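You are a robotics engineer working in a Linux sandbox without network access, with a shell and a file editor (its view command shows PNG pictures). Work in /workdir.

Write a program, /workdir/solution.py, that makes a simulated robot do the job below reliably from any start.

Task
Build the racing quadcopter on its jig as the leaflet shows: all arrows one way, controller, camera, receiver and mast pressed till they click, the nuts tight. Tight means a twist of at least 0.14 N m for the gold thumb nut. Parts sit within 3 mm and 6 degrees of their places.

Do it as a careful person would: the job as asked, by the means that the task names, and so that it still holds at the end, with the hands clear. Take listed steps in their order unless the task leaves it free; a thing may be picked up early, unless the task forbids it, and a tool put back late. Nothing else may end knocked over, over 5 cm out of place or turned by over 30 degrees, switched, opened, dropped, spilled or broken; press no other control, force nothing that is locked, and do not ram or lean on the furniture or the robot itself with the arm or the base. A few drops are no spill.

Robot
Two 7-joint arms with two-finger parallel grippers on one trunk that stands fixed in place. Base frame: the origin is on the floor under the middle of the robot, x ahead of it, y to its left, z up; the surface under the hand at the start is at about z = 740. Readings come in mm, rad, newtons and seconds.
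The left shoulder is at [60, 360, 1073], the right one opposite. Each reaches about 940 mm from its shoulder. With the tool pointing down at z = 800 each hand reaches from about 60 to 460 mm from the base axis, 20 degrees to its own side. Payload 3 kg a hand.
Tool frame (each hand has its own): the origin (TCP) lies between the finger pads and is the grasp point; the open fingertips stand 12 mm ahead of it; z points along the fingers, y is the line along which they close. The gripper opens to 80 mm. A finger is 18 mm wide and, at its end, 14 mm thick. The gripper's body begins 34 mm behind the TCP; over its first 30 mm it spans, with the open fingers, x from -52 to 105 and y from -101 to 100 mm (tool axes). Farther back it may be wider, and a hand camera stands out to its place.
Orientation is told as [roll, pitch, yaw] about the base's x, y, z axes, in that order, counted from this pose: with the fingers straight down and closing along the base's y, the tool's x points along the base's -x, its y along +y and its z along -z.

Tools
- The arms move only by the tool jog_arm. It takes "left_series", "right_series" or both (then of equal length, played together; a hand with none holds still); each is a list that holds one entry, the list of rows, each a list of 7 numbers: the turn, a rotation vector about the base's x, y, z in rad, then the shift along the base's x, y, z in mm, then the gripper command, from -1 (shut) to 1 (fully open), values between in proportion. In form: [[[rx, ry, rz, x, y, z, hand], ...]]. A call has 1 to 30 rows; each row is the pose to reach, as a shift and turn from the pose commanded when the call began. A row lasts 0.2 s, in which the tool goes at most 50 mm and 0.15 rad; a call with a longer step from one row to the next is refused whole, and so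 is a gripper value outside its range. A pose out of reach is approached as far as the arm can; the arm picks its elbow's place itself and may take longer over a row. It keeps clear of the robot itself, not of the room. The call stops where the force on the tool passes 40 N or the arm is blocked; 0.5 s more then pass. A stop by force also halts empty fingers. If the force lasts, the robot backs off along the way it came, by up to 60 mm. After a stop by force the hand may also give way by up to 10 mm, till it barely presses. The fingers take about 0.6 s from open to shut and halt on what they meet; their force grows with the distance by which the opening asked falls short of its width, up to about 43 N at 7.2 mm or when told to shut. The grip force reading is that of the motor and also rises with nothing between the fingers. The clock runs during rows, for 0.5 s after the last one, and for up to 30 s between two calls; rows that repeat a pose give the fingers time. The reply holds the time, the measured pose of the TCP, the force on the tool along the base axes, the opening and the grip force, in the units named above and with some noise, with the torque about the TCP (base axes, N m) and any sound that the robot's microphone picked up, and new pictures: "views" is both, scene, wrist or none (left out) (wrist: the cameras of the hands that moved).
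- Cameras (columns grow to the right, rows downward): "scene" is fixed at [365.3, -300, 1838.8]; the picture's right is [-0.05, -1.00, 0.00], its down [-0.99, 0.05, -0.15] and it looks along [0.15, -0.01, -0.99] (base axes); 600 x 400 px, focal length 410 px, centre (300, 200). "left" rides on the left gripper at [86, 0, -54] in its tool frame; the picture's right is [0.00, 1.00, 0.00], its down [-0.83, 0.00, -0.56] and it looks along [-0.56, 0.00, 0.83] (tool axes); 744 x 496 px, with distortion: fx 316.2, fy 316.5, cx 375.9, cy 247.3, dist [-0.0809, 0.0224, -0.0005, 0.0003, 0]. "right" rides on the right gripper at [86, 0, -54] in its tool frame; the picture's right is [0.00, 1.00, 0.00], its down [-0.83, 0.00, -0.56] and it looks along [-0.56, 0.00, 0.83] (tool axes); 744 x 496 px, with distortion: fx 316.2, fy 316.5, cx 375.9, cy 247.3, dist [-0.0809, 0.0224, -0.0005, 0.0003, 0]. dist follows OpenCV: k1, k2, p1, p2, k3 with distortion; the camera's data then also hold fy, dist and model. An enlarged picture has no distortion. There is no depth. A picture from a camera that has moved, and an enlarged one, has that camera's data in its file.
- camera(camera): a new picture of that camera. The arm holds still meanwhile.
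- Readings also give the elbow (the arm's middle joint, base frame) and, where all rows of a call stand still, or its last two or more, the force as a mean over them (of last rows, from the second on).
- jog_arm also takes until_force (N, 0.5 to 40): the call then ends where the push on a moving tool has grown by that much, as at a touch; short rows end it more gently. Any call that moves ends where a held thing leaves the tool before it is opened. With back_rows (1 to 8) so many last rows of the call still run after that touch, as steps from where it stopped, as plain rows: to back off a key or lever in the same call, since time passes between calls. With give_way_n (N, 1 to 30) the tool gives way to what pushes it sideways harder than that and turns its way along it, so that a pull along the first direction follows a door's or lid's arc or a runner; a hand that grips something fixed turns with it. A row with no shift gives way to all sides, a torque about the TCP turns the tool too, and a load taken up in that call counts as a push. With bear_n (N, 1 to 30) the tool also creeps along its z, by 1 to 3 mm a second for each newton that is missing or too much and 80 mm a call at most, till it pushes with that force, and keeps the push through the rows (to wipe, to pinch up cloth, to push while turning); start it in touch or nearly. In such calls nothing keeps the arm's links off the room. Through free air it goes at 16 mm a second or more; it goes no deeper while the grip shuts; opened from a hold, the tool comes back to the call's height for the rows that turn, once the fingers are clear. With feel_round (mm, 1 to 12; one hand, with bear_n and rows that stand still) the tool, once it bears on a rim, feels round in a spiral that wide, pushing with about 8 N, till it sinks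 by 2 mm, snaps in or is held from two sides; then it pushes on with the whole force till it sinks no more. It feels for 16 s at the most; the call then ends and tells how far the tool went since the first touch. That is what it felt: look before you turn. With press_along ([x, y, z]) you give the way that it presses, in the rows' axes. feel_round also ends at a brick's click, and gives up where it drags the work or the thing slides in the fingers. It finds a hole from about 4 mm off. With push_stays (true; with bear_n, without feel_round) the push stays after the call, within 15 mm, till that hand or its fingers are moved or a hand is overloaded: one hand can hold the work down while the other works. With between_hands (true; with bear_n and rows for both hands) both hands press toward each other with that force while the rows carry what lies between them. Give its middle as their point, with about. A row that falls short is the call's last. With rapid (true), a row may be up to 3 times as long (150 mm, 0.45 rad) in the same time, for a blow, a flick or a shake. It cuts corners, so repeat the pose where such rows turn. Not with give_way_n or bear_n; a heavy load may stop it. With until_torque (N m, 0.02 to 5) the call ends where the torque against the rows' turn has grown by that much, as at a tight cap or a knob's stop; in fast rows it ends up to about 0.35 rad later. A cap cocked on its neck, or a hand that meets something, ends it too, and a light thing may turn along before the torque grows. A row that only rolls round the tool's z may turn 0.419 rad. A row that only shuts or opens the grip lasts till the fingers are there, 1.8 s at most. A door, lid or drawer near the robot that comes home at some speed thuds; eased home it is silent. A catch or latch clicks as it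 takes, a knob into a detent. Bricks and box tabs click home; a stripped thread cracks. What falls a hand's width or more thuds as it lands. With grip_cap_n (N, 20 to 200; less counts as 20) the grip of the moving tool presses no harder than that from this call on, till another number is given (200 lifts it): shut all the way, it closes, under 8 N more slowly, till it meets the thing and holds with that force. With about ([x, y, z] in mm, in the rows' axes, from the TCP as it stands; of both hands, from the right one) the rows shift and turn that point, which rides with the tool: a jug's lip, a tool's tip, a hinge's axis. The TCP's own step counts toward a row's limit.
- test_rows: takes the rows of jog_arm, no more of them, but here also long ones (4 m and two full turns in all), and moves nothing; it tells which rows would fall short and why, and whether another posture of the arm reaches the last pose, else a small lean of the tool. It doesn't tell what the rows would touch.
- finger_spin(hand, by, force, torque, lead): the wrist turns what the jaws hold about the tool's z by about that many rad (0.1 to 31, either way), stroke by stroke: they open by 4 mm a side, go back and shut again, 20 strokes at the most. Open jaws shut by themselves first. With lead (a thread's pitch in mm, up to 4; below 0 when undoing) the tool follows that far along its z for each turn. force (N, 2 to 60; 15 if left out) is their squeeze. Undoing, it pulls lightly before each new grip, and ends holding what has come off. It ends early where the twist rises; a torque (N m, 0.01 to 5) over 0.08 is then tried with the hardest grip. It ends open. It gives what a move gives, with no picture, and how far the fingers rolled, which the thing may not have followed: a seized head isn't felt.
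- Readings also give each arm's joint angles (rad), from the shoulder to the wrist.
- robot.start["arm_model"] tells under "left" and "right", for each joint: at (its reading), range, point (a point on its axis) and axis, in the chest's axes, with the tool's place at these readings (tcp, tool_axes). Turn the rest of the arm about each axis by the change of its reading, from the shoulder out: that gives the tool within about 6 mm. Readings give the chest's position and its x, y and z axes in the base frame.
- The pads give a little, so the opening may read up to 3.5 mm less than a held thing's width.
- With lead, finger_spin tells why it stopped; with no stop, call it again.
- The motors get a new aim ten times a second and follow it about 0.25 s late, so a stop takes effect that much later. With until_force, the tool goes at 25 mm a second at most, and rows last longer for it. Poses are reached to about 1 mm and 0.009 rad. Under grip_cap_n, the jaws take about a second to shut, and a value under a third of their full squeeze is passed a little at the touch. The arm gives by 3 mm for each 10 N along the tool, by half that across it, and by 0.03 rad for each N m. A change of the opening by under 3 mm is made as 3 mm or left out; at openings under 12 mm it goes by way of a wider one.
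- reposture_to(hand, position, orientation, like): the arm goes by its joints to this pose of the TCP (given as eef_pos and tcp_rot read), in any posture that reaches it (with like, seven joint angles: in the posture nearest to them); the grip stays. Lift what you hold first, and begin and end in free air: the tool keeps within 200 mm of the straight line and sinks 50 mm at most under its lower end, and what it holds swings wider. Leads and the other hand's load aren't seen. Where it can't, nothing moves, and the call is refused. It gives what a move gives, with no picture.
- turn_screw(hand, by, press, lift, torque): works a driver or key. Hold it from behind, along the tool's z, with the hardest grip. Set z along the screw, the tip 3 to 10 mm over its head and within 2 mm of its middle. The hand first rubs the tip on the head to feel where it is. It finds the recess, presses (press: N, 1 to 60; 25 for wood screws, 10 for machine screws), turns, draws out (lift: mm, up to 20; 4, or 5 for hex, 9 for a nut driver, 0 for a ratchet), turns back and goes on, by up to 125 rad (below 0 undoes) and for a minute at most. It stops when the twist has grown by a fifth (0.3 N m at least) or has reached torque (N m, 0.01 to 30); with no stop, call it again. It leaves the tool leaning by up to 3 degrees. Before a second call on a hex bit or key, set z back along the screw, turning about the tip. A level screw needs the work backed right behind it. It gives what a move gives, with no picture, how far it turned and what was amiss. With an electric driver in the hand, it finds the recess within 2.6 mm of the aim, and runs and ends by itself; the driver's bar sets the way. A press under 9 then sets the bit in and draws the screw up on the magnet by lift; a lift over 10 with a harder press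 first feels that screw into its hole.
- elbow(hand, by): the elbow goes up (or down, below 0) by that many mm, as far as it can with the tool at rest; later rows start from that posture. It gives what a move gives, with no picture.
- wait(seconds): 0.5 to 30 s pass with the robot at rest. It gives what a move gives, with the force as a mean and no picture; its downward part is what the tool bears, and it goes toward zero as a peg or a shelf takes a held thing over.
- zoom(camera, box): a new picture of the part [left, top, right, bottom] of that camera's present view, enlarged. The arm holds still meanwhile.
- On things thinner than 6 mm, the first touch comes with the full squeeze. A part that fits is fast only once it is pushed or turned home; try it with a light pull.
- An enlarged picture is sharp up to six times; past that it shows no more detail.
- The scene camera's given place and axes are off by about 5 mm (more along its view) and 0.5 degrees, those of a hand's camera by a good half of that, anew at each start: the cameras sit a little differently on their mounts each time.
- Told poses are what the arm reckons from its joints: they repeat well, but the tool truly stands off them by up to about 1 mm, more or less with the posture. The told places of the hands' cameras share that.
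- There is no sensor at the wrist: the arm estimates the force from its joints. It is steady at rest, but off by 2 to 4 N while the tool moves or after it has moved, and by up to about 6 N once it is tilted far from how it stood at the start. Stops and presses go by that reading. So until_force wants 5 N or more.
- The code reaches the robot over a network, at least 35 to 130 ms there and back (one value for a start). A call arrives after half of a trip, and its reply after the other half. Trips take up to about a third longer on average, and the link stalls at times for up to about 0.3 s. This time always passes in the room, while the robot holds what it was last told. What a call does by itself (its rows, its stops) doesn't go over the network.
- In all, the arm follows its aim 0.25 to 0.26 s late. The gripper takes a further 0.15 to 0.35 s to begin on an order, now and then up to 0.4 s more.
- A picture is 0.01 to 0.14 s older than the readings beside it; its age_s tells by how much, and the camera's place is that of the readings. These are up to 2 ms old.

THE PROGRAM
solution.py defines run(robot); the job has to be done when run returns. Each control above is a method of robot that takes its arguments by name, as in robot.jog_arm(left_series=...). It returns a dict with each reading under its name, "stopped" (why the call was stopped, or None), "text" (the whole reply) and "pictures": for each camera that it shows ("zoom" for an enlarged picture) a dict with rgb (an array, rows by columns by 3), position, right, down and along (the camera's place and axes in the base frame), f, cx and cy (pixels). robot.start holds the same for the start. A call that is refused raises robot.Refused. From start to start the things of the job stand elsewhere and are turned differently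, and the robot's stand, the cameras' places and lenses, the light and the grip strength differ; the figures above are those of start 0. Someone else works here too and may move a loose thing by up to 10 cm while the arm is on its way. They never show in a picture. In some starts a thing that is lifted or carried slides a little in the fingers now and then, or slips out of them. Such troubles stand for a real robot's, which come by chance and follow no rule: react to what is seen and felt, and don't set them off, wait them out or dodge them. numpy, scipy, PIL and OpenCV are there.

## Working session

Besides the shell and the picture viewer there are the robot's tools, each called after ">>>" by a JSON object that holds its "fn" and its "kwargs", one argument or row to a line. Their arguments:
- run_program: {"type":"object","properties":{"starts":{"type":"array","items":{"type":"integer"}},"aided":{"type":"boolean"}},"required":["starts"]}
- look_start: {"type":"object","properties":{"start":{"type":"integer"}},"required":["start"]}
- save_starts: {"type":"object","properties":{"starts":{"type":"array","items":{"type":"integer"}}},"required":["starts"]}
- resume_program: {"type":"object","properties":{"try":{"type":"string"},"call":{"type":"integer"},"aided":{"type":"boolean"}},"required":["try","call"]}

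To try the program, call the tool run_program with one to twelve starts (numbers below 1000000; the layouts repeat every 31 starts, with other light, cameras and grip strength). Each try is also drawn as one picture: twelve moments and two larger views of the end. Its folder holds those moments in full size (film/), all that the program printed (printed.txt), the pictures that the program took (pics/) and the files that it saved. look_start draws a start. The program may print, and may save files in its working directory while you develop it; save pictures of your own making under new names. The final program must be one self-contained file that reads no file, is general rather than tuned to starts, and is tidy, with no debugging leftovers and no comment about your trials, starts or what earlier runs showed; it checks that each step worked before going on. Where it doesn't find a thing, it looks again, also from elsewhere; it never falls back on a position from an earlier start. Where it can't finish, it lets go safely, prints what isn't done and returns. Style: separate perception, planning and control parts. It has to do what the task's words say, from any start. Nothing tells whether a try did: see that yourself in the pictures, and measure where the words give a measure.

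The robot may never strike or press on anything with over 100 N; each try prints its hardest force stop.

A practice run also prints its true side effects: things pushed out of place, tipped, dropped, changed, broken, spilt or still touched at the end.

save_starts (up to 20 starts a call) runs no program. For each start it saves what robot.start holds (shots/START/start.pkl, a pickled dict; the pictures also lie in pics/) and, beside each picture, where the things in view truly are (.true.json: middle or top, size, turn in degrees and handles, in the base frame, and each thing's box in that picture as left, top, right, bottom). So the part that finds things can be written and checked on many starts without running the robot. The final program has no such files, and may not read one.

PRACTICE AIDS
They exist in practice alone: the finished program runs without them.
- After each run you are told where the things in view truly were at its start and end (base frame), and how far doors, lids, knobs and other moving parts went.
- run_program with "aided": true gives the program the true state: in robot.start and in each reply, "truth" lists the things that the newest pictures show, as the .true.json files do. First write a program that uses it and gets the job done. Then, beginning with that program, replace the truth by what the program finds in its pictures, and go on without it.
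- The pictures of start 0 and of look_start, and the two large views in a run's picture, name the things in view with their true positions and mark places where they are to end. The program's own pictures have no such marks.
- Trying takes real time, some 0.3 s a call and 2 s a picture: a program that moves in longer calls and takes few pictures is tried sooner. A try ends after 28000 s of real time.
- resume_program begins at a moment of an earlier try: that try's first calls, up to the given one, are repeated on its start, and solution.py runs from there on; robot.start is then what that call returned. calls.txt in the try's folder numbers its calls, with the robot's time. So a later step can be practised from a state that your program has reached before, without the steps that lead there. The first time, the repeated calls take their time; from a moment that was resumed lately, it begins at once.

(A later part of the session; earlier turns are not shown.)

```bash
cd /workdir && cat src/e_detect.py
```

```text
# =====================================================================================
# Perception, part 2: finding things by their colours and edges
# =====================================================================================

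HUES = {"red": (-20, 10, 0.45, 2), "orange": (11, 28, 0.36, 2), "wood": (27, 43, 0.26, 0.6),
        "yellow": (32, 62, 0.58, 2), "green": (105, 170, 0.3, 2), "blue": (200, 245, 0.4, 2),
        "purple": (250, 325, 0.2, 2)}  # the range of hue and of saturation, where the table counts as neutral
COLOURS = list(HUES) + ["black", "white", "grey"]
QUARTER_TURNS = [turn(z=k * np.pi / 2) for k in (1, 2, 3)]
FLIPS = {kind: [shift(z=height) @ turn(x=np.pi)] for kind, height in (("camera", 24), ("receiver", 16), ("nut", 12))}
TWINS = {  # the turns, in a thing's own frame, after which its outline is much the same
    "jig": [turn(z=np.pi)], "camera": FLIPS["camera"],
    **dict.fromkeys(("bottom plate", "deck plate", "top plate"), [shift(5) @ turn(z=np.pi)]),
    **dict.fromkeys(("power board", "controller", "receiver"), QUARTER_TURNS)}
USUAL_RESTS = {"camera": 3, "standoff": 2}  # how many of their rests these parts are often found in; the others stand upright
Guess = namedtuple("Guess", "score pose view pattern")
Found = namedtuple("Found", "kind pose score")


def ramp(values, low, high):
    return np.clip((values - low) / (high - low), 0, 1)


def table_colour(pictures):
    """The colour that the table has for one camera: the commonest of the pale, even ones."""
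    pixels = np.vstack([cv2.resize(rgb, None, fx=0.125, fy=0.125, interpolation=cv2.INTER_AREA)[:42].reshape(-1, 3)
                        for rgb in pictures]).astype(float) + 1
    tints = np.log(pixels[:, [0, 2]] / pixels[:, [1]])
    pale = (norm(tints) < 0.4) & (pixels[:, 1] > 0.5 * np.median(pixels[:, 1]))
    pixels, tints = pixels[pale], tints[pale]
    trials = tints[::max(1, len(tints) // 200)]
    support = (norm(tints[None] - trials[:, None]) < 0.03).sum(1) * np.exp(3 * (trials[:, 1] - trials[:, 0]))
    return np.median(pixels[norm(tints - trials[support.argmax()]) < 0.04], axis=0)


def colour_maps(view):
    """For each of the colours, how well each pixel agrees with it, from 0 to 255."""
    if "colours" not in view.cache:
        balanced = cv2.GaussianBlur(view.rgb.astype(np.float32), (0, 0), 0.6) / view.neutral.astype(np.float32)
        hue, saturation, value = cv2.split(cv2.cvtColor(balanced, cv2.COLOR_RGB2HSV))
        hue = np.where(hue > 335, hue - 360, hue)
        small, pale = (cv2.resize(a, None, fx=0.125, fy=0.125, interpolation=cv2.INTER_AREA) for a in (value, saturation))
        light = np.ones_like(small)
        for blur in (9, 5):
            table = ((pale < 0.13) & (small > 0.6 * light) & (small < 1.3 * light)).astype(np.float32)
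            total, count = (cv2.GaussianBlur(a, (0, 0), blur) for a in (small * table, table))
            light = (total + 0.05 * light) / (count + 0.05)
        value = value / cv2.resize(light, value.shape[::-1])
        tinted = ramp(value * saturation, 0.08, 0.2)
        saturation = saturation + 0.5 * ramp(value, 1.5, 1.9) * ramp(hue, 40, 45) * ramp(saturation, 0.2, 0.3)  # gleams
        maps = [ramp(hue, low - 3, low + 2) * ramp(hue, high + 3, high - 2) * ramp(saturation, least - 0.08, least + 0.06)
                * ramp(saturation, most + 0.06, most - 0.06) * tinted for low, high, least, most in HUES.values()]
        neutral = ramp(saturation, 0.26, 0.16)
        black, white = ramp(value, 0.68, 0.5) * ramp(value * saturation, 0.42, 0.28), ramp(value, 1.12, 1.35) * neutral
        maps += [black, white, neutral * (1 - black) * (1 - white)]
        view.cache["colours"] = (255 * np.array(maps)).astype(np.uint8)
    return view.cache["colours"]


class Pattern:
    """Points of a thing that lies in one of its rests, with the colours that should and should not show there."""

    def __init__(self, kind, rest):
        self.kind, self.shape, self.rest = kind, SHAPES[kind], rest
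        pitch = max(0.5, self.shape.radius / 150)
        first, top, owner, foot = self.shape.relief(rest, pitch)
        names = np.array([COLOURS.index(colour) if colour else -2 for colour in self.shape.colours] + [-1])
        labels = names[owner].astype(np.int32)
        for colour, mark in self.shape.marks if rest[2, 2] > 0.9 else []:
            corners = np.round(apply(rest, mark)[:, 1::-1] / pitch - first[::-1]).astype(np.int32)
            cv2.fillPoly(labels, [corners], COLOURS.index(colour) if colour else -2)
        random = np.random.default_rng(0)
        areas = {label: (labels == label).sum() * pitch ** 2 for label in np.unique(labels) if label >= 0}
        self.main = max(areas, key=areas.get)
        self.area = areas[self.main]
        groups = []
        for label, area in areas.items():
            depth = distance_transform_edt(labels == label) * pitch
            least = min(max(1.5, pitch), 0.55 * depth.max())
            cells = random.permutation(np.argwhere(depth >= least))[:16]
            if label == self.main:
                inside = distance_transform_edt(owner >= 0) * pitch
                cells = np.vstack([cells, random.permutation(np.argwhere((depth >= least) & (inside < least + 2.5)))[:26]])
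            high, low = top[tuple(cells.T)], foot[tuple(cells.T)]
            sunk = random.random(len(cells)) * (high - low) * (len(areas) == 1)
            groups.append((np.c_[(cells + first) * pitch, high - sunk], label, True, area ** 0.3))
        if COLOURS[self.main] != "grey":
            padded = np.pad(owner < 0, 16, constant_values=True)
            gap, nearest = distance_transform_edt(padded, return_indices=True)
            cells = random.permutation(np.argwhere(np.abs(gap * pitch - max(4.5, 3 * pitch)) < pitch))[:36]
            beside = tuple(nearest[:, cells[:, 0], cells[:, 1]] - 16)
            groups.append((np.c_[(cells - 16 + first) * pitch, (top[beside] + foot[beside]) / 2], self.main, False,
                           self.area ** 0.3))
        self.points = apply(inverse(rest), np.vstack([group[0] for group in groups]))
        member = np.repeat(np.arange(len(groups)), [len(group[0]) for group in groups])
        self.colours, self.wanted, powers = (np.array([group[k] for group in groups]) for k in (1, 2, 3))
        self.colours, self.wanted, self.powers = self.colours[member], self.wanted[member], powers / powers.sum()
        self.groups = (member[:, None] == np.arange(len(groups))).astype(np.float32)
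        keys = [COLOURS.index(name) for name in ("orange", "black") if "plate" in kind]
        self.keys = {key: areas[key] for key in keys if key in areas} or {self.main: self.area}

    def scores(self, poses, views):
        """How well the colours agree with the pictures, for each of many poses."""
        points = placed(poses, self.points)
        total, count = np.zeros((2,) + points.shape[:2], np.float32)
        for view in views:
            rows, columns, shown = view.cells(points)
            total += colour_maps(view)[self.colours, rows, columns] * shown
            count += shown
        agree = np.where(self.wanted, total / 255, count - total / 255)
        doubt = 0.08 * self.groups.sum(0)
        shares = (agree @ self.groups + 0.3 * doubt) / (count @ self.groups + doubt)
        return np.exp(np.log(0.05 + 0.95 * shares) @ self.powers)

    def guesses(self, view, level, random, within):
        """For each patch of a key colour in the picture, the pose on that level that suits it best."""
        guesses = []
        for key, area in self.keys.items():
            patches = ((colour_maps(view)[key] > 110) & view.unhidden()).astype(np.uint8)
            count, labels, stats, middles = cv2.connectedComponentsWithStats(patches)
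            anchors = apply(self.rest, self.points[(self.colours == key) & self.wanted])
            for index in range(1, count):
                left, top, width, height, size = stats[index]
                place = view.on_level(middles[index], level)[0] if size > 5 else None
                size = size / view.scale(place) ** 2 / area if size > 5 and within(place) else 0
                if not 0.12 < size < 25:
                    continue
                pixels = np.argwhere(labels[top:top + height, left:left + width] == index)[:, ::-1] + [left, top]
                trials = int((120 + 14 * min(self.shape.radius, 130)) * np.clip(size, 0.7, 3))
                anchor = anchors[random.integers(len(anchors), size=trials)]
                spins = Rotation.from_rotvec(random.uniform(-np.pi, np.pi, (trials, 1)) * UP)
                poses = np.tile(np.eye(4), (trials, 1, 1))
                poses[:, :3, :3] = spins.as_matrix()
                poses[:, :3, 3] = view.on_level(pixels[random.integers(len(pixels), size=trials)],
                                                level + anchor[:, 2]) - spins.apply(anchor)
                poses = poses @ self.rest
                scores = self.scores(poses, [view])
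                for _ in range(1 + (size > 1.5) + (size > 3)):
                    best = scores.argmax()
                    guesses.append(Guess(scores[best], poses[best], view, self))
                    scores = scores * (norm((poses - poses[best])[:, :3] @ np.r_[self.shape.middle, 1]) > self.shape.radius)
        return guesses


@functools.cache
def patterns(kind):
    return [Pattern(kind, rest) for rest in rests(kind)]


def climb(pattern, pose, views, spreads, random, rounds=6, trials=130):
    """Improves a rough pose by rounds of random steps; spreads holds typical steps. None if the colours are wrong."""
    shape, best = pattern.shape, 0.0
    for number in range(rounds):
        steps = random.standard_normal((trials, len(spreads))) @ spreads
        steps[0] = 0
        poses = stepped(shape, pose, steps)
        scores = pattern.scores(poses, views)
        if number == 2:
            if best < 0.45:
                return None
            edge_scores = edge_scorer(shape, pose, views, 110)
        if number >= 2:
            scores = scores * (0.25 + edge_scores(poses, 2.5 if number < rounds - 2 else 1.3))
        order = np.argsort(-scores)[:trials // 8]
        pose, best = poses[order[0]], scores[order[0]]
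        spreads = np.vstack([(steps[order] - steps[order].mean(0)) / np.sqrt(len(order)) * 0.9, 0.45 * spreads])
    return pose


def judge(pattern, pose, views):
    """From 0 to 1, how well colours and edges together bear out that the thing lies there."""
    edges = edge_scorer(pattern.shape, pose, views, 220)(pose[None], 0.5)[0]
    return float(pattern.scores(pose[None], views)[0] * np.sqrt(edges))


def best_views(shape, pose, views, most=4):
    """The views that show the thing largest."""
    middle = apply(pose, shape.middle)
    points = apply(pose, shape.points[::max(1, len(shape.points) // 30)])
    merits = np.array([view.sees(points).mean() ** 2 * view.scale(middle) / norm(view.eye - middle) for view in views])
    return [views[k] for k in np.argsort(-merits)[:most] if merits[k] > 0.1 * merits.max()]


def arrow_match(shape, pose, views):
    """From 0 to 1, how well the pictures agree with the thing's arrow near where this pose puts it; None if none shows it."""
    mark = shape.marks[0][1]
    middle, length = (mark.min(0) + mark.max(0)) / 2, np.ptp(mark[:, 0])
    points = middle + grid((0.7 * length, length / 12), (0.5 * length, length / 12), 0, 0, 0, 0)[:, :3]
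    inside = np.array([cv2.pointPolygonTest(mark[:, :2].astype(np.float32), point[:2], False) > 0 for point in points])
    points = apply(pose, points + grid((4, 1), (1, 1), 0, 0, 0, 0)[:, None, :3])
    expected, matches = unit(inside - inside.mean()), []
    for view in views:
        rows, columns, shown = view.cells(points)
        tones = view.tones(0.8)[rows, columns]
        if shown.mean() > 0.9:
            tones = (tones - tones[shown].mean(0)) * shown[..., None]
            matches.append(norm(expected @ tones) / (norm(tones.reshape(len(tones), -1)) + 0.2))
    return np.mean(matches, axis=0).max() if matches else None


def right_way_round(pattern, pose, views, spreads, reaches):
    """Of this pose and those that the thing's outline can hardly tell from it, the right one."""
    shape = pattern.shape
    twins = [pose @ twin for twin in TWINS.get(pattern.kind, [])]
    if twins and shape.marks and shape.marks[0][0] and pose[2, 2] > 0.5:
        best = int(np.argmax([arrow_match(shape, pose, views) or 0.7] + [arrow_match(shape, twin, views) or 0.35 for twin in twins]))
        return refine(shape, twins[best - 1], views, spreads, (3,) + reaches, 200).pose if best else pose
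    twins = [refine(shape, twin, views, spreads, reaches, 200).pose for twin in twins if abs(twin - pose)[2, 2] < 0.5]
    return max([pose] + twins, key=lambda candidate: judge(pattern, candidate, views)) if twins else pose


def pin_down(pattern, pose, source, views, random, tilts):
    """From a guess in one view to the best fit in all of them.

    There is one attempt for each of the tilts, which tells how far the thing may lean; with 0 it keeps its height too.
    """
    shape, best = pattern.shape, Found(pattern.kind, pose, 0.0)
    views, ray = best_views(shape, pose, views), source.eye - apply(pose, shape.middle)
    wide, reaches = 1.5 + shape.radius / 25, (2.5, 1.5, 1)
    for tilt in tilts:
        if not views or (best.score > 0.7 and shape.radius < 50):
            break
        spreads = np.diag([wide, wide, 0, tilt, tilt, 0.04 + 2.5 / shape.radius])
        spreads[2, :3] = bool(tilt) * 7 * ray / ray[2]
        rough = climb(pattern, moved(pose, 0.8 * spreads[2]), views, spreads, random, rounds=9 if tilt else 6)
        if rough is None:
            continue
        bounds = [2, 2, 2, tilt, tilt, 0.1] if tilt else [2, 2, 0.3, 0.002, 0.002, 0.1]
        fit = right_way_round(pattern, refine(shape, rough, views, bounds, reaches, 200).pose, views, bounds, reaches)
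        score = judge(pattern, fit, views)
        if score > best.score + 0.015 and lowest(shape, fit) > lowest(shape, pose) - 5 - 2 * tilt * shape.radius:
            best = Found(pattern.kind, fit, score)
    return best


def overlap(kind, pose, other_kind, other_pose):
    """Whether two things in these poses would take up much of the same room."""
    pair = sorted([(SHAPES[kind], pose), (SHAPES[other_kind], other_pose)], key=lambda entry: entry[0].radius)
    (small, small_pose), (large, large_pose) = pair
    if norm(apply(small_pose, small.middle) - apply(large_pose, large.middle)) > small.radius + large.radius:
        return False
    if kind == other_kind and norm((apply(pose, small.middle) - apply(other_pose, small.middle))[:2]) < 8:
        return True
    back = inverse(large_pose) @ small_pose
    if other_kind in KIT and small.radius > 0.7 * large.radius and norm(apply(back, small.middle) - large.middle) < min(small.radius * 0.6, 16):
        return True
    gaps = large.gaps(apply(back, small.points[::max(1, len(small.points) // 60)]))
    near = np.mean(gaps < (2 if kind in KIT and other_kind in KIT else -1.5))
    return near > (0.3 if small.radius > 0.6 * large.radius else 0.6)


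def distinct(entries, known):
    """The best of the finds that clash neither with each other nor with a known thing, best first."""
    chosen = []
    for entry in sorted(entries, key=lambda entry: -entry.score):
        if not any(overlap(entry.kind, entry.pose, other.kind, other.pose) for other in chosen + known):
            chosen.append(entry)
    return chosen


def floating(world, kind, poses):
    """For each pose, whether the part would hang in the air."""
    return world.rise(placed(poses, part_points(kind)[::3]), WIDE, world.things) < -8


def lifted(world, guess, views):
    """A guess from one view, moved along the line of sight to the height at which all the views agree best."""
    shape, ray = guess.pattern.shape, guess.view.eye - apply(guess.pose, guess.pattern.shape.middle)
    heights = world.level - lowest(shape, guess.pose) + np.arange(0, 80, 3)
    poses = stepped(shape, guess.pose, np.outer(heights, np.r_[ray / ray[2], 0, 0, 0]))
    scores = guess.pattern.scores(poses, views) * ~floating(world, guess.pattern.kind, poses)
    return guess._replace(score=scores.max(), pose=poses[scores.argmax()])


def first_guesses(world, lying, views, tumbled):
    """Rough poses in which the colours suggest one of these patterns, best first."""
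    regions = [(world.level, world.in_work_area)]
    regions += [(world.level + 45, lambda place: norm((place - world.jig.middle)[:2]) < 150)] * tumbled
    guesses = [guess for pattern, view, (level, within) in itertools.product(lying, views, regions)
               for guess in pattern.guesses(view, level, world.random, within) if guess.score > 0.4]
    guesses = [lifted(world, guess, views) if tumbled else guess for guess in guesses]
    return sorted(guesses, key=lambda guess: -guess.score)


def find(world, lying, views, tumbled):
    """Finds of one kind's patterns that are none of the known things. A part that has tumbled may lie aslant and high up."""
    kind = lying[0].kind
    shape, count, found, tried = SHAPES[kind], world.missing(kind), [], []
    tilts = (0, 0.12 if shape.radius > 50 else 0.03) + (0.3,) * tumbled
    for score, pose, view, pattern in first_guesses(world, lying, views, tumbled):
        middle = apply(pose, shape.middle)
        repeats = sum(other is pattern and norm(middle - place) < 8 + shape.radius / 3 for other, place in tried)
        sure = [entry for entry in found if entry.score > 0.6]
        if len(tried) > (2 if tumbled else 8) + 6 * count or (len(sure) >= count and score < 0.7):
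            break
        if (repeats >= 1 + (not any(overlap(kind, pose, kind, entry.pose) for entry in sure)) or not world.in_work_area(middle)
                or any(overlap(kind, pose, thing.kind, thing.pose) for thing in world.mistakable(kind))):
            continue
        tried.append((pattern, middle))
        entry = pin_down(pattern, pose, view, views, world.random, tilts)
        middle = apply(entry.pose, shape.middle)
        fixtures = [thing for thing in world.things if thing.kind not in KIT]
        sunk = world.heights(middle[None], 0, fixtures)[0] - lowest(shape, entry.pose)
        if 3 < sunk < 25 and shape.radius < 45 and not tumbled:
            ray = view.eye - middle
            entry = pin_down(pattern, shift(*ray * sunk / ray[2]) @ entry.pose, view, views, world.random, tilts)
        elif not tumbled and floating(world, kind, entry.pose[None])[0]:
            entry = max(pin_down(pattern, pose, view, views, world.random, [0]), entry._replace(score=entry.score - 0.1),
                        key=lambda option: option.score)
        unusual = patterns(kind).index(pattern) >= USUAL_RESTS.get(kind, 1)
        if lowest(shape, entry.pose) > world.level - 5 and not (tumbled and floating(world, kind, entry.pose[None])[0]):
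            found.append(entry._replace(score=entry.score - 0.08 * unusual))
    return found


def find_wooden(kind, views, level, centre, known=()):
    """A wooden fixture within some 500 mm of the centre: its outline is laid over a plan of where wood shows."""
    shape, pattern, pitch = SHAPES[kind], patterns(kind)[0], 4.0
    places = np.stack(np.mgrid[-450:450:pitch, -600:600:pitch], -1) + centre[:2]
    total, count = np.zeros((2,) + places.shape[:2], np.float32)
    for view in views:
        rows, columns, shown = view.cells(np.dstack([places, np.full(places.shape[:2], level + 6)]))
        total += shown * colour_maps(view)[pattern.main, rows, columns] / 255
        count += shown
    plan = (2 * total - count) / np.maximum(count, 1)
    for thing in known:
        plan[thing.heights(places, 0) > 0] = -0.5
    half = int(shape.radius / pitch) + 5
    first, _, owner, _ = shape.relief(shift(half * pitch, half * pitch), pitch)
    wood, body = np.zeros((2, 2 * half + 1, 2 * half + 1), np.float32)
    for layer, cells in ((wood, np.array(shape.colours + [None])[owner] == "wood"), (body, owner >= 0)):
        layer[tuple((np.argwhere(cells) + first).T)] = 1
    ring = cv2.dilate(body, np.ones((7, 7), np.uint8)) - wood
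    stencil, peaks = 0.6 * wood / wood.sum() - 0.4 * ring / ring.sum(), []
    for yaw in np.arange(0, 180, 2.0):
        turned = cv2.warpAffine(stencil, cv2.getRotationMatrix2D((half, half), yaw, 1), stencil.shape)
        match = cv2.filter2D(plan, -1, turned, borderType=cv2.BORDER_CONSTANT)
        peaks.append((match.max(), *places[np.unravel_index(match.argmax(), match.shape)], yaw * DEG))
    _, x, y, yaw = max(peaks)
    pose, bounds = flat(x, y, level, yaw), [2, 2, 0.3, 0.002, 0.002, 0.02]
    views = best_views(shape, pose, views)
    if not views:
        return Found(kind, pose, 0.0)
    pose = best_step(shape, pose, views, grid((8, 2), (8, 2), 0, 0, 0, (0.05, 0.0125)), 1.5)[0]
    pose = right_way_round(pattern, refine(shape, pose, views, bounds, (3, 2, 1.5), 300).pose, views, bounds, (2, 1.5))
    return Found(kind, pose, max(peaks)[0])


def slid_home(entry, views, way, extent):
    """A long thing that shows only in part, slid along that way of its own until its ends fit too."""
    pattern = patterns(entry.kind)[0]
    steps = np.outer(np.arange(-extent, extent, 1.5), np.r_[entry.pose[:3, :3] @ way, 0, 0, 0])
    poses = stepped(pattern.shape, entry.pose, steps)
    corners = pattern.shape.solids[0].corners
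    side = corners[corners @ way == (corners @ way).max()]
    spots = np.random.default_rng(0).dirichlet(np.ones(len(side)), 40) @ side * [1, 1, 0.4]
    spots = np.vstack([spots, spots - 2 * np.outer(spots @ way, way)])
    outward, scores = np.sign(spots @ way)[:, None] * way * 3.5, np.zeros(len(poses))
    for view in views:
        (rows, columns, shown), (far_rows, far_columns, far_shown) = (
            view.cells(placed(poses, spots + sign * outward)) for sign in (-1, 1))
        colour = colour_maps(view)[pattern.main]
        scores += (shown * far_shown * (colour[rows, columns] / 255 - colour[far_rows, far_columns] / 255)).sum(1)
    scores = np.maximum(scores, 1) * pattern.scores(poses, views) ** 2
    pose = refine(pattern.shape, poses[scores.argmax()], views, [2, 2, 0.3, 0.002, 0.002, 0.02], (3, 2, 1.5), 300).pose
    return Found(entry.kind, pose, judge(pattern, pose, views))


def find_leaflets(views, jig):
    """The leaflets, which stand behind the jig and face the robot."""
    pattern, random, found = patterns("leaflet")[0], np.random.default_rng(0), []
    behind = flat(*jig[:3, 3] + [220, 200, 0], wrap(2 * yaw_of(jig) + np.pi) / 2)
    poses = stepped(pattern.shape, behind, grid((100, 7), (800, 9), 0, 0, 0, (0.05, 0.05)))
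    scores = np.concatenate([pattern.scores(part, views) for part in np.array_split(poses, 20)])
    for _ in range(2):
        best = pin_down(pattern, poses[scores.argmax()], views[0], views, random, [0])
        found.append(max(best, slid_home(best, views, np.array(ACROSS), 260), key=lambda entry: entry.score))
        scores = scores * (np.abs(poses[:, 1, 3] - found[-1].pose[1, 3]) > 420)
    return [entry for entry in found if entry.score > 0.4]


def find_table_edge(views, jig, heading):
    """The long straight edge of the table that lies that way from the jig: (outward direction, distance, score)."""
    best = (None, None, 0.0)
    for angle in heading + np.arange(-0.08, 0.081, 0.008):
        out, along = np.array([np.cos(angle), np.sin(angle), 0]), np.array([-np.sin(angle), np.cos(angle), 0])
        offsets = np.arange(200, 720, 2.0)
        points = jig[:3, 3] + offsets[:, None, None] * out + np.arange(-500, 500, 20.0)[:, None] * along
        total, count = np.zeros((2, len(offsets)))
        for view in views:
            rows, columns, shown = view.cells(points)
            way = np.gradient(view.project(points[::16]), axis=1).repeat(16, 0)[:len(offsets)]
            direction = np.round(np.arctan2(-way[..., 0], way[..., 1]) * 8 / np.pi).astype(int) % 8
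            total += (view.edge_maps(1)[direction, rows, columns] * shown).sum(1) / 255
            count += shown.sum(1)
        scores = total / (count + 12)
        if scores.max() > best[2]:
            nearest = np.argmax(scores > 0.7 * scores.max())  # the edge's underside shows as a second line beyond it
            best = out, offsets[nearest + scores[nearest:nearest + 3].argmax()] + out @ jig[:3, 3], scores.max()
    return best


def foreign_pixels(view, things):
    """Where the picture shows neither bare table nor one of the things."""
    edgy = cv2.dilate(view.edge_maps(1).max(0), np.ones((3, 3), np.uint8)) > 150
    odd = cv2.morphologyEx(((colour_maps(view)[COLOURS.index("grey")] < 128) | edgy).astype(np.uint8),
                           cv2.MORPH_CLOSE, np.ones((7, 7), np.uint8))
    known = cv2.dilate(view.covered([(thing.shape, thing.pose) for thing in things]), np.ones((17, 17), np.uint8))
    return (odd > 0) & (known == 0)


def clutter_heights(views, things, places, level):
    """How high above the table something unknown may reach over each place; not a number where no view shows it."""
    foreign = [foreign_pixels(view, things) for view in views]
    heights, standing = np.zeros(len(places)), np.ones(len(places), bool)
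    for low, high in itertools.pairwise((0, 10, 20, 35, 50, 70, 100)):
        seen, free = np.zeros((2, len(places)), bool)
        for view, pixels in zip(views, foreign):
            rows, columns, shown = view.cells(at_height(places, level + low))
            seen |= shown
            free |= shown & ~pixels[rows, columns]
        heights[~seen & (low == 0)] = np.nan
        standing &= seen & ~free
        heights[standing] = high
    return heights
```

```bash
cd /workdir && cat src/f_sense.py src/g_arm.py src/h_route.py
```

```text
# =====================================================================================
# Perception, part 3: keeping the world up to date from pictures
# =====================================================================================

SURE = 0.53  # the score from which a thing counts as seen
FIRST_LOOK, SECOND_LOOK = 2.0, 1.5  # how far off (mm) a part may be after the survey, and after a search for it
WALL_GAP = 19.0  # between the table and the walls
FINGERS = Shape([(None, solid) for solid in finger_solids(FULLY_OPEN)])
SEARCH_ORDER = ("bottom plate", "top plate", "deck plate", "orange arm", "white arm", "mast", "power board",
                "controller", "receiver", "camera", "standoff", "nut")


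def mount_from_fingers(view, tool):
    """A picture of the open fingers in the tool's frame, its camera set to where it truly sits."""
    view = view.within(tool)
    view.hiders, view.mask = [], None
    steps = grid((7, 0.5), (7, 0.5), (9, 1.5), 0, 0, 0)
    steps[:, :3] = steps[:, :3] @ view.camera[:3, :3].T
    rough = best_step(FINGERS, np.eye(4), [view], steps, 0.3)[0]
    fit = refine(FINGERS, rough, [view], [2, 2, 2, 0.001, 0.001, 0.001], (1, 0.6, 0.4))
    view.camera = inverse(fit.pose) @ view.camera
    return view


def calibrate(mounts, finger_views, shots, jig):
    """Refines the cameras' mounts and the jig's pose together. A shot is (number of its mount, tool pose, view)."""
    def mount(k, numbers):
        return mounts[k] @ motion(numbers[6 * k + 6:6 * k + 12])

    sights = [(FINGERS, view, lambda numbers, k=k: inverse(mount(k, numbers))) for k, view in enumerate(finger_views)]
    sights += [(SHAPES["jig"], view, lambda numbers, k=k, tool=tool: inverse(tool @ mount(k, numbers)) @ moved(jig, numbers))
               for k, tool, view in shots]
    spreads = np.r_[3, 3, 1, 0.001, 0.001, 0.02, np.tile([1, 1, 1, 0.006, 0.006, 0.006], len(mounts))]
    numbers = align(sights, spreads, (4, 2.5, 1.5, 1, 0.6, 0.4), 400)[0]
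    return [mount(k, numbers) for k in range(len(mounts))], moved(jig, numbers)


def hidden_by(views, things):
    return [view.behind([thing.body for thing in things]) for view in views]


def find_furniture(world, views):
    """Adds the leaflets and the walls behind the table's edges."""
    world.things += [Thing("leaflet", entry.pose, 2 + 30 * (entry.score < 0.55)) for entry in find_leaflets(views, world.jig.pose)]
    views = hidden_by(views, world.things[1:])
    for heading in (-np.pi / 2, 0):
        out, distance, score = find_table_edge(views, world.jig.pose, heading)
        if score > 0.3:
            world.walls.append((out, distance + WALL_GAP))


def find_holders(world, views):
    """Adds the rack and the peg strip, which stand beside the jig."""
    views = hidden_by(views, [thing for thing in world.things if thing is not world.jig])
    for kind in ("rack", "peg strip"):
        fixtures = [thing for thing in world.things if thing.kind in ("jig", "rack")]
        entry = find_wooden(kind, views, world.level, world.jig.middle - [0, 110, 0], fixtures)
        log("found", kind, entry.pose[:2, 3].round(), round(yaw_of(entry.pose) / DEG), round(entry.score, 2))  #dev
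        if entry.score > 0.25:
            world.things.append(Thing(kind, entry.pose, 2.0))


def find_parts(world, views, kinds, tumbled=False):
    """Adds those parts of these kinds that are not yet known, and notes where doubtful ones lie."""
    views = hidden_by(views, [thing for thing in world.things if thing.kind == "leaflet" or "plate" in thing.kind and not thing.seat])
    for kind in kinds:
        for _ in range(2):
            own = hidden_by(views, [thing for thing in world.mistakable(kind) if "plate" not in kind and alike(thing.kind, kind)])
            count, known = world.missing(kind), [thing for thing in world.things if thing.kind not in KIT] + world.mistakable(kind)
            entries = distinct(find(world, patterns(kind)[:USUAL_RESTS.get(kind, 1)], own, False), known) if count else []
            if tumbled and sum(entry.score > 0.72 for entry in entries) < count:
                entries = distinct(sum((find(world, [pattern], own, True) for pattern in patterns(kind)), entries), known)
            for entry in entries[:count]:
                log("found", kind, apply(entry.pose, SHAPES[kind].middle).round(), round(entry.score, 2), round(tilt_of(entry.pose) / DEG))  #dev
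                if entry.score > SURE:
                    sunk = lowest(SHAPES[kind], entry.pose) < world.level - 1.5
                    pose = laid_flat(kind, entry.pose, world.level, entry.pose[:3, 3] + 1e4 * UP) if sunk else entry.pose
                    world.things.append(Thing(kind, pose, SECOND_LOOK if tumbled else FIRST_LOOK))
                    views = hidden_by(views, world.things[-1:]) if "plate" in kind else views
                elif entry.score > 0.3:
                    world.hints.append(entry)


def find_everything(world, views):
    find_furniture(world, views)
    find_parts(world, views, SEARCH_ORDER[:3])
    find_holders(world, views)
    find_parts(world, views, SEARCH_ORDER[3:])
    find_clutter(world, views)


def find_clutter(world, views):
    pitch, first = 5.0, np.array([30, -180])
    places = (np.stack(np.mgrid[:200, :340], -1) + first) * pitch
    views = hidden_by(views, [thing for thing in world.things if thing.kind == "leaflet"])
    heights = clutter_heights(views, world.things, places.reshape(-1, 2), world.level).reshape(places.shape[:2])
    heights = cv2.morphologyEx(np.nan_to_num(heights, nan=5).astype(np.float32), cv2.MORPH_OPEN, np.ones((2, 2), np.uint8))
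    world.clutter = first - 1, np.pad(cv2.dilate(heights, np.ones((3, 3), np.uint8)), 1), pitch


def laid_flat(kind, pose, level, eye):
    """The nearest pose in which the thing rests on that level, moved along the line of sight."""
    shape, rest = SHAPES[kind], rests(kind)[rest_of(kind, pose)]
    up = rest[2, :3]
    if kind in ROUND and abs(up[2]) < 0.9:
        up = np.r_[unit(pose[2, :2]) * norm(up[:2]), up[2]]
    axis, middle = np.cross(pose[:3, :3] @ up, UP), apply(pose, shape.middle)
    pose = shift(*middle) @ turn(*unit(axis) * np.arcsin(min(norm(axis), 1))) @ shift(*-middle) @ pose
    ray = middle - eye
    return shift(*ray * (level - lowest(shape, pose)) / ray[2]) @ pose


def resting_fit(world, thing, pose, view):
    """The fit of a loose part from about this pose, flat on what lies under it if that suits the picture."""
    kind, shape = thing.kind, thing.shape
    spins = 0 if kind in ROUND and pose[2, 2] > 0.9 else (0.11, max(0.02, 1.2 / shape.radius))
    rough = best_step(shape, pose, [view], grid((6, 1.2), (6, 1.2), 0, 0, 0, spins), 0.7)[0]
    fits = [refine(shape, start, [view], [3, 3, 2.5, 0.1, 0.1, 0.1], reaches, 300)
            for start, reaches in ((rough, (1.5, 1, 0.6, 0.4, 0.3)), (pose, (5, 3, 2, 1.2, 0.7, 0.4, 0.3)))]
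    best = max(fits, key=lambda fit: fit.score)
    under = world.heights(apply(best.pose, part_points(kind))[:, :2], 0, [
        other for other in world.others(thing) if other.low[2] < lowest(shape, best.pose) + 1
        and other.kind != "leaflet" and (other.kind not in KIT or thing.lies_on(other))])
    flats = [refine(shape, laid_flat(kind, best.pose, level, view.eye), [view], [2, 2, 0.15, 0.001, 0.001, 0.1],
                    (1.5, 0.8, 0.4, 0.3), 300) for level in {world.level, *np.percentile(under, (30, 80), method="nearest")}]
    flat_fit = max(flats, key=lambda fit: fit.score)
    log("  close", kind, round(best.score, 2), round(flat_fit.score, 2), round(tilt_of(best.pose) / DEG, 1))  #dev
    return flat_fit if flat_fit.score > 0.88 * best.score else best


def close_fit(world, thing, view):
    """A loose part's pose in a close picture, and its score."""
    best = max((resting_fit(world, thing, thing.pose @ flip, view) for flip in [np.eye(4)] + FLIPS.get(thing.kind, [])),
               key=lambda fit: fit.score)
    pattern = patterns(thing.kind)[rest_of(thing.kind, best.pose)]
    pose = right_way_round(pattern, best.pose, [view], [1, 1, 0.3, 0.01, 0.01, 0.05], (1, 0.6, 0.3))
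    colours = pattern.scores(pose[None], [view])[0]
    log("  colours", round(colours, 2))  #dev
    return pose, best.score * min(1.0, colours / 0.5) ** 0.5


def held_fit(view, tool, load):
    """The load with its pose in the fingers as the picture shows it, and a score. It may have slid."""
    shape, view = load.thing.shape, view.within(tool)
    thin = 0.03 if "plate" in load.thing.kind else 0.006
    best = refine(shape, load.hold, [view], [1.0, 0.3, 0.25, thin, 0.012, 0.008], (1.5, 0.8, 0.4, 0.25, 0.2))
    slides = grid((12, 1), 0, (8, 1), 0, (0.36, max(0.03, 1 / shape.radius)), 0)
    roughs = [best_step(shape, load.hold, [view], slides, 0.5)]
    if load.pinch.axis is None and load.thing.kind not in ROUND:  # it may also have spun about the pin that is held
        pin_at, slides = shift(*load.pinch.point), grid((3, 1.5), (1.5, 1.5), (4.5, 1.5), 0, (0.15, 0.03), 0)
        roughs += [best_step(shape, load.hold @ pin_at @ turn(z=spin) @ inverse(pin_at), [view], slides, 0.5)
                   for spin in np.arange(-36, 37, 2) * DEG]
    rough = max(roughs, key=lambda entry: entry[1])[0]
    slid = refine(shape, rough, [view], [2, 0.5, 2, 0.03, 0.06, 0.02], (1.5, 1, 0.6, 0.4, 0.25, 0.2))
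    log("  held", load.thing.kind, round(best.score, 2), step_between(load.hold, best.pose) * [1, 1, 1, 57, 57, 57], round(slid.score, 2), step_between(load.hold, slid.pose) * [1, 1, 1, 57, 57, 57])  #dev
    best = slid if slid.score > best.score + 0.07 else best
    return load._replace(hold=best.pose), best.score


@functools.lru_cache(maxsize=2)
def build_shape(filled):
    """The jig with parts on the seats of these numbers, as one shape."""
    members = [(SHAPES["jig"], np.eye(4))] + [(SHAPES[SEATS[k].kind], SEATS[k].pose) for k in filled]
    return Shape([(None, apply(pose, solid.corners)) for shape, pose in members for solid in shape.solids],
                 [(None, apply(pose, mark)) for shape, pose in members for _, mark in shape.marks])


def build_fit(world, view):
    """The jig's pose as this picture shows the jig and what is built on it."""
    shape = build_shape(tuple(k for k, seat in enumerate(SEATS) if world.occupant(seat)))
    rough = best_step(shape, world.jig.pose, [view], grid((3.5, 0.5), (3.5, 0.5), 0, 0, 0, 0), 0.25, 2500)[0]
    fit = refine(shape, rough, [view], [1, 1, 0.25, 0.001, 0.001, 0.005], (0.8, 0.5, 0.3, 0.25), 2500)
    log("  build", round(fit.score, 2), step_between(world.jig.pose, fit.pose) * [1, 1, 1, 57, 57, 57])  #dev
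    return fit


def is_seated(world, seat, view):
    """Whether the picture shows a part on this seat, the right way round."""
    shape = SHAPES[seat.kind]
    home = build_fit(world, view.behind([(shape, world.jig.pose @ seat.pose)])).pose @ seat.pose
    bounds, reaches = [1.5, 1.5, 0.7, 0.02, 0.02, 0.04], (1.2, 0.7, 0.4, 0.3)
    fit = refine(shape, home, [view], bounds, (2,) + reaches)
    off = step_between(home, right_way_round(patterns(seat.kind)[0], fit.pose, [view], bounds, reaches))
    log("  seated?", seat.kind, round(fit.score, 2), off * [1, 1, 1, 57, 57, 57])  #dev
    arrow_seen = shape.marks[0][0] is None or (arrow_match(shape, fit.pose, [view]) or 0) > 0.5
    return arrow_seen and fit.score > 0.45 and norm(off[:3]) < 2.5 and norm(off[3:5 if seat.kind in ROUND else 6]) < 5 * DEG


def missed_in(views, thing, world):
    """Whether the pictures show the place of a part well, and show that it is not there."""
    tall = [other for other in world.others(thing, world.jig) if other.high[2] > thing.high[2] and other.shape.radius > 50]
    views = best_views(thing.shape, thing.pose, hidden_by(views, tall), 3)
    points = apply(thing.pose, thing.shape.points)
    if not views or max(view.sees(points).mean() for view in views) < 0.8:
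        return False
    poses = stepped(thing.shape, thing.pose, grid((3, 1.5), (3, 1.5), 0, 0, 0, 0))
    return patterns(thing.kind)[rest_of(thing.kind, thing.pose)].scores(poses, views).max() < 0.55
# =====================================================================================
# Planning, part 1: an arm's kinematics
# =====================================================================================

WRIST_REACH = 710.0
BALL = unit(np.array([p for p in itertools.product((-1, -0.4, 0.4, 1), repeat=3) if np.abs(p).max() == 1]
                     + [*np.eye(3), *-np.eye(3)]))
BALL_RADII = np.array([85, 85, 58, 58, 50, 52, 54, 70, 66, 58, 54, 65, 65, 50.0])
BALL_SWAYS = np.array([1, 1, 0.5, 0.5, 0.1, 0.1, 0.1, 1, 1, 0.8, 0.6, 0, 0, 0])  # how much each one moves with the elbow


class Arm:
    """Of the seven joints, the third one swivels the elbow; it is chosen, and the other six follow from the tool's pose."""

    def __init__(self, start, side):
        self.side, model = side, start["arm_model"][side]
        frame, origin = np.array(start["chest axes"]), np.array(start["chest position"])
        self.rest, self.limits = np.array(model["at"]), np.array(model["range"])
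        points, axes = np.array(model["point"]) @ frame + origin, unit(np.array(model["axis"]) @ frame)
        self.tool = shift(*np.array(model["tcp"]) @ frame + origin)
        self.tool[:3, :3] = Rotation.from_matrix((np.array(model["tool_axes"]) @ frame).T).as_matrix()
        self.shoulder, self.sense, wrist = points[0], np.sign(axes[0, 2]), apply(inverse(self.tool), points[5])
        self.wrist_behind, self.wrist_aside = -wrist[2], norm(wrist[:2])
        self.lines = np.stack([np.c_[points, np.ones(7)], np.c_[axes, np.zeros(7)]], -1)
        self.twists = np.zeros((7, 4, 4))
        self.twists[:, :3, :3] = np.cross(axes[:, None], np.eye(3)[None]).transpose(0, 2, 1)
        self.twists[:, :3, 3] = np.cross(points, axes)
        self.squares = self.twists @ self.twists

    def forward(self, joints):
        """The tool's pose, and each joint's place and axis; also for many postures at once."""
        angles = (joints - self.rest)[..., None, None]
        links = np.eye(4) + np.sin(angles) * self.twists + (1 - np.cos(angles)) * self.squares
        for k in range(1, 7):
            links[..., k, :, :] = links[..., k - 1, :, :] @ links[..., k, :, :]
        lines = links @ self.lines
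        return links[..., 6, :, :] @ self.tool, lines[..., :3, 0], lines[..., :3, 1]

    def track(self, joints, pose):
        """The joints near these that reach the pose with the same swivel, or None."""
        for _ in range(25):
            tool, points, axes = self.forward(joints)
            spin = cv2.Rodrigues(pose[:3, :3] @ tool[:3, :3].T)[0].ravel()
            miss = np.concatenate([(pose[:3, 3] - tool[:3, 3]) / 1000, spin])
            if norm(miss[:3]) < 2e-4 and norm(spin) < 1e-3:
                return joints
            slopes = np.vstack([cross(axes, tool[:3, 3] - points).T / 1000, axes.T]) * [1, 1, 0, 1, 1, 1, 1]
            change = slopes.T @ np.linalg.solve(slopes @ slopes.T + 1e-5 * np.eye(6), miss)
            joints = joints + change * min(1, 0.5 / np.abs(change).max())
        return None

    def stretch(self, pose):
        """How far from the shoulder the wrist is at the least, with the tool in this pose."""
        x, y, z = (self.shoulder - pose[:3, 3]) @ pose[:3, :3]
        return math.hypot(z + self.wrist_behind, math.hypot(x, y) - self.wrist_aside)

    def posture(self, pose, swivel=0.0):
        """The joints that reach the pose with the elbow up, or None."""
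        if self.stretch(pose) > WRIST_REACH:
            return None
        behind = pose[:3, 3] - self.wrist_behind * pose[:3, 2] - self.shoulder
        joints = np.array([np.arctan2(behind[1], behind[0]) * self.sense - 0.8 * swivel, 0.5, swivel, 1.6, 0, 1.04, 0])
        tool, _, axes = self.forward(joints)
        joints[6] = np.arctan2(cross(tool[:3, 1], pose[:3, 1]) @ axes[6], tool[:3, 1] @ pose[:3, 1])
        joints = self.track(joints, pose)
        if joints is not None:
            joints[6] = self.limits[6].mean() + wrap(joints[6] - self.limits[6].mean())
        return joints

    def slack(self, joints):
        """How far (rad) the joints are from the ends of their ranges; below zero also when the arm is too stretched."""
        stretch = norm(self.forward(joints)[1][5] - self.shoulder) - WRIST_REACH
        return min((joints - self.limits[:, 0]).min(), (self.limits[:, 1] - joints).min()) - max(stretch, 0) / 10

    def balls(self, postures):
        """For each posture, the middles of the balls that cover the arm from the elbow on; the last three cover the hand."""
        tools, points, axes = self.forward(postures)
        elbow, wrist, flange, beside = points[:, 3], points[:, 5], points[:, 6], 72 * axes[:, 5] * self.sense
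        middles = [elbow + 45 * axes[:, 3], elbow - 45 * axes[:, 3], wrist, wrist + beside]
        middles += [flange - height * tools[:, :3, 2] for height in (20, 85, 150)]
        middles += [elbow + share * (wrist - elbow) + aside * beside
                    for share, aside in ((0.2, 0), (0.4, 0.2), (0.6, 0.7), (0.8, 1))]
        return np.concatenate([np.stack(middles, 1), placed(tools, np.array([(0, -55, -60), (0, 55, -60), (65, 0, -60)]))], 1)
# =====================================================================================
# Planning, part 2: routes through free air
# =====================================================================================

STRIDE, SWING = 46.0, 0.14  # the longest step and turn of one row
SNUG = 2.5  # the sideways margin that will do near the two ends of a route
SWIVELS = (0.0, -0.3, 0.3, -0.65, 0.65)
PARKS = {"left": shift(360, 520, 1000) @ TOOL_DOWN, "right": shift(380, -380, 990) @ TOOL_DOWN}
HAND_CORNERS = np.array([(0, 0, 12), (0, 104, -60), (0, -104, -60), (106, 0, -60), (0, 0, -250)])
Stop = namedtuple("Stop", "pose joints")


def leg(start, end):
    """Rows that lead straight from one pose to another, and start and end gently."""
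    step = step_between(start, end)
    length = max(norm(step[:3]) / STRIDE, norm(step[3:]) / SWING, 0.01)
    strides = np.array([0.45] + [1.0] * max(0, int(np.ceil(length - 0.9))) + [0.45] * int(length > 0.45))
    return [moved(start, share * step) for share in np.cumsum(strides) / strides.sum()]


def subdivided(start, end):
    step = step_between(start, end)
    count = int(max(norm(step[:3]) / 49.5, norm(step[3:]) / 0.148)) + 1
    return [moved(start, step * k / count) for k in range(1, count + 1)]


class Planner:
    """Plans for one arm, while the other one is parked."""

    def __init__(self, world, arm, other):
        self.world, self.arm, self.beside = world, arm, other.balls(other.posture(PARKS[other.side])[None])[0]

    def arm_clear(self, postures, sway=0.0):
        """For each posture, whether the arm keeps off the other arm, the walls and all things, if its elbow sways so far."""
        middles, radii = self.arm.balls(postures), BALL_RADII + sway * BALL_SWAYS
        gaps = norm(middles[:, :, None] - self.beside) - radii[:, None] - BALL_RADII
        points = (middles[:, :, None] + radii[:, None, None] * BALL)[:, :-3].reshape(len(postures), -1, 3)
        return (gaps.min((1, 2)) > 43 + sway) & (self.world.rise(points, WIDE, self.world.things) < -WIDE)

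    def stances(self, *poses):
        """The postures at the first pose from which the arm gets to all the others as well."""
        for swivel in SWIVELS if max(map(self.arm.stretch, poses)) < WRIST_REACH else ():
            postures = []
            for pose in poses:
                joints = self.arm.track(postures[-1], pose) if postures else self.arm.posture(pose, swivel)
                if joints is None or self.arm.slack(joints) < 0.12:
                    break
                postures.append(joints)
            else:
                if self.arm_clear(np.array(postures), 8.0).all():
                    yield postures[0]

    def reaches(self, *poses):
        return next(self.stances(*poses), None) is not None

    def headroom(self, poses, width, load, margin=ROOMY):
        """How far the hand, with its load, has to go up at each pose to pass over everything."""
        poses, things = np.array(poses), self.world.others(load and load.thing)
        points = [finger_points(width)[::3], PALM_POINTS[::2]]
        points += [apply(load.hold, part_points(load.thing.kind))] if load else []
        points = placed(poses, np.vstack(points))
        rise = self.world.rise(points, margin, things) + margin
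        if margin < ROOMY:
            return rise
        clutter = (self.world.clutter_at(points) - points[..., 2]).max(1)
        return np.maximum(rise, np.minimum(clutter, 60 + self.world.level - poses[:, 2, 3]))

    def stops_from(self, pose, joints):
        """This stop and others, above it and on the way to where the hand can turn freely."""
        inward = (self.arm.shoulder - pose[:3, 3])[:2]
        to_hub = inward + [450, -170 * np.sign(self.arm.shoulder[1])]
        stops, offsets = [Stop(pose, joints)], [(0, 0), 0.4 * to_hub, to_hub] + [0.16 * inward] * int(norm(inward) > 650)
        for offset, height in list(itertools.product(offsets, (0, 45, 120, 220)))[1:]:
            there = shift(*offset, height) @ pose
            posture = self.arm.track(joints, there) if there[2, 3] < self.world.level + 380 else None
            stops += [Stop(there, posture)] if posture is not None and self.arm.slack(posture) > 0.06 else []
        return stops

    def hazard(self, first, last, ends, width, load):
        """The price (s) of the risk in going from one stop to another by the joints; infinite if the way is blocked.

        An arm that starts too near to something may still move away from it.
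        """
        corners = placed(self.arm.forward(np.linspace(first.joints, last.joints, 9))[0], HAND_CORNERS)
        postures = np.linspace(first.joints, last.joints, 8 + int(norm(np.diff(corners, axis=0)).max(1).sum() / 10))
        poses = self.arm.forward(postures)[0]
        line = np.linspace(first.pose, last.pose, len(poses))[:, :3, 3]
        if norm(poses[:, :3, 3] - line).max() > 150 or poses[:, 2, 3].min() < line[:, 2].min() - 35:
            return np.inf
        arm_clear, hand_clear = self.arm_clear(postures[::-2])[::-1], self.headroom(poses, width, load, SNUG) < -2
        if not (arm_clear[0 if arm_clear[0] else 3:].all() and hand_clear[0 if hand_clear[0] else 3:].all()):
            return np.inf
        corners = placed(poses, HAND_CORNERS[:4])
        far = poses[np.min([norm((corners - apply(end, HAND_CORNERS[:4]))[..., :2]).max(1) for end in ends], axis=0) > 45]
        if not len(far) or self.headroom(far, width, load).max() < 0:
            return 0.0
        return 12.0 if self.headroom(far, width, load, WIDE).max() < 0 else np.inf

    def quickest(self, stops, width, load):
        """The quickest safe way from the first of these stops to the last, by any of the others; or None."""
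        postures, checked = np.array([stop.joints for stop in stops]), set()
        times = 1.0 + 1.3 * np.abs(postures[:, None] - postures).max(-1)
        times[:, ~self.arm_clear(postures) | (self.headroom([stop.pose for stop in stops], width, load, SNUG) > -2)] = np.inf
        while True:
            before, path = dijkstra(times, indices=0, return_predecessors=True)[1], [len(stops) - 1]
            while path[0] > 0:
                path.insert(0, before[path[0]])
            if path[0] < 0:
                return None
            step = next((step for step in zip(path, path[1:]) if step not in checked), None)
            if step is None:
                return [stops[index] for index in path[1:]]
            times[step] += self.hazard(stops[step[0]], stops[step[1]], (stops[0].pose, stops[-1].pose), width, load)
            checked.add(step)

    def route(self, start, joints, poses, width, load):
        """The stops on the way to the first of the poses, in a stance that suits them all; or None."""
        tracked = self.arm.track(joints, start)
        outward = self.stops_from(start, joints if tracked is None or np.abs(tracked - joints).max() > 0.3 else tracked)
        stances = sorted(self.stances(*poses), key=lambda last: 4 * abs(last[2]) + np.abs(last - joints).max())
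        ways = (self.quickest(outward + self.stops_from(poses[0], last)[::-1], width, load) for last in stances[:3])
        return next(filter(None, ways), None)

    def viewpoint(self, pose):
        """The pose, a little way back from this one, from which the open hand's camera looks at what it is to take."""
        for back in (pose @ shift(z=-50), raised(pose, 50)):
            rise = self.headroom([back], FULLY_OPEN, None, WIDE)[0] + 4
            if rise < 45:
                return raised(back, max(0, rise))
        return None

    def hover(self, pose, width, load, least=10.0):
        """The pose straight above this one from which the hand can set off."""
        for height in np.arange(least, 130, 8):
            if self.headroom([raised(pose, height)], width, load, SNUG + 0.5)[0] < -3:
                return raised(pose, height)
        return raised(pose, 130)
```

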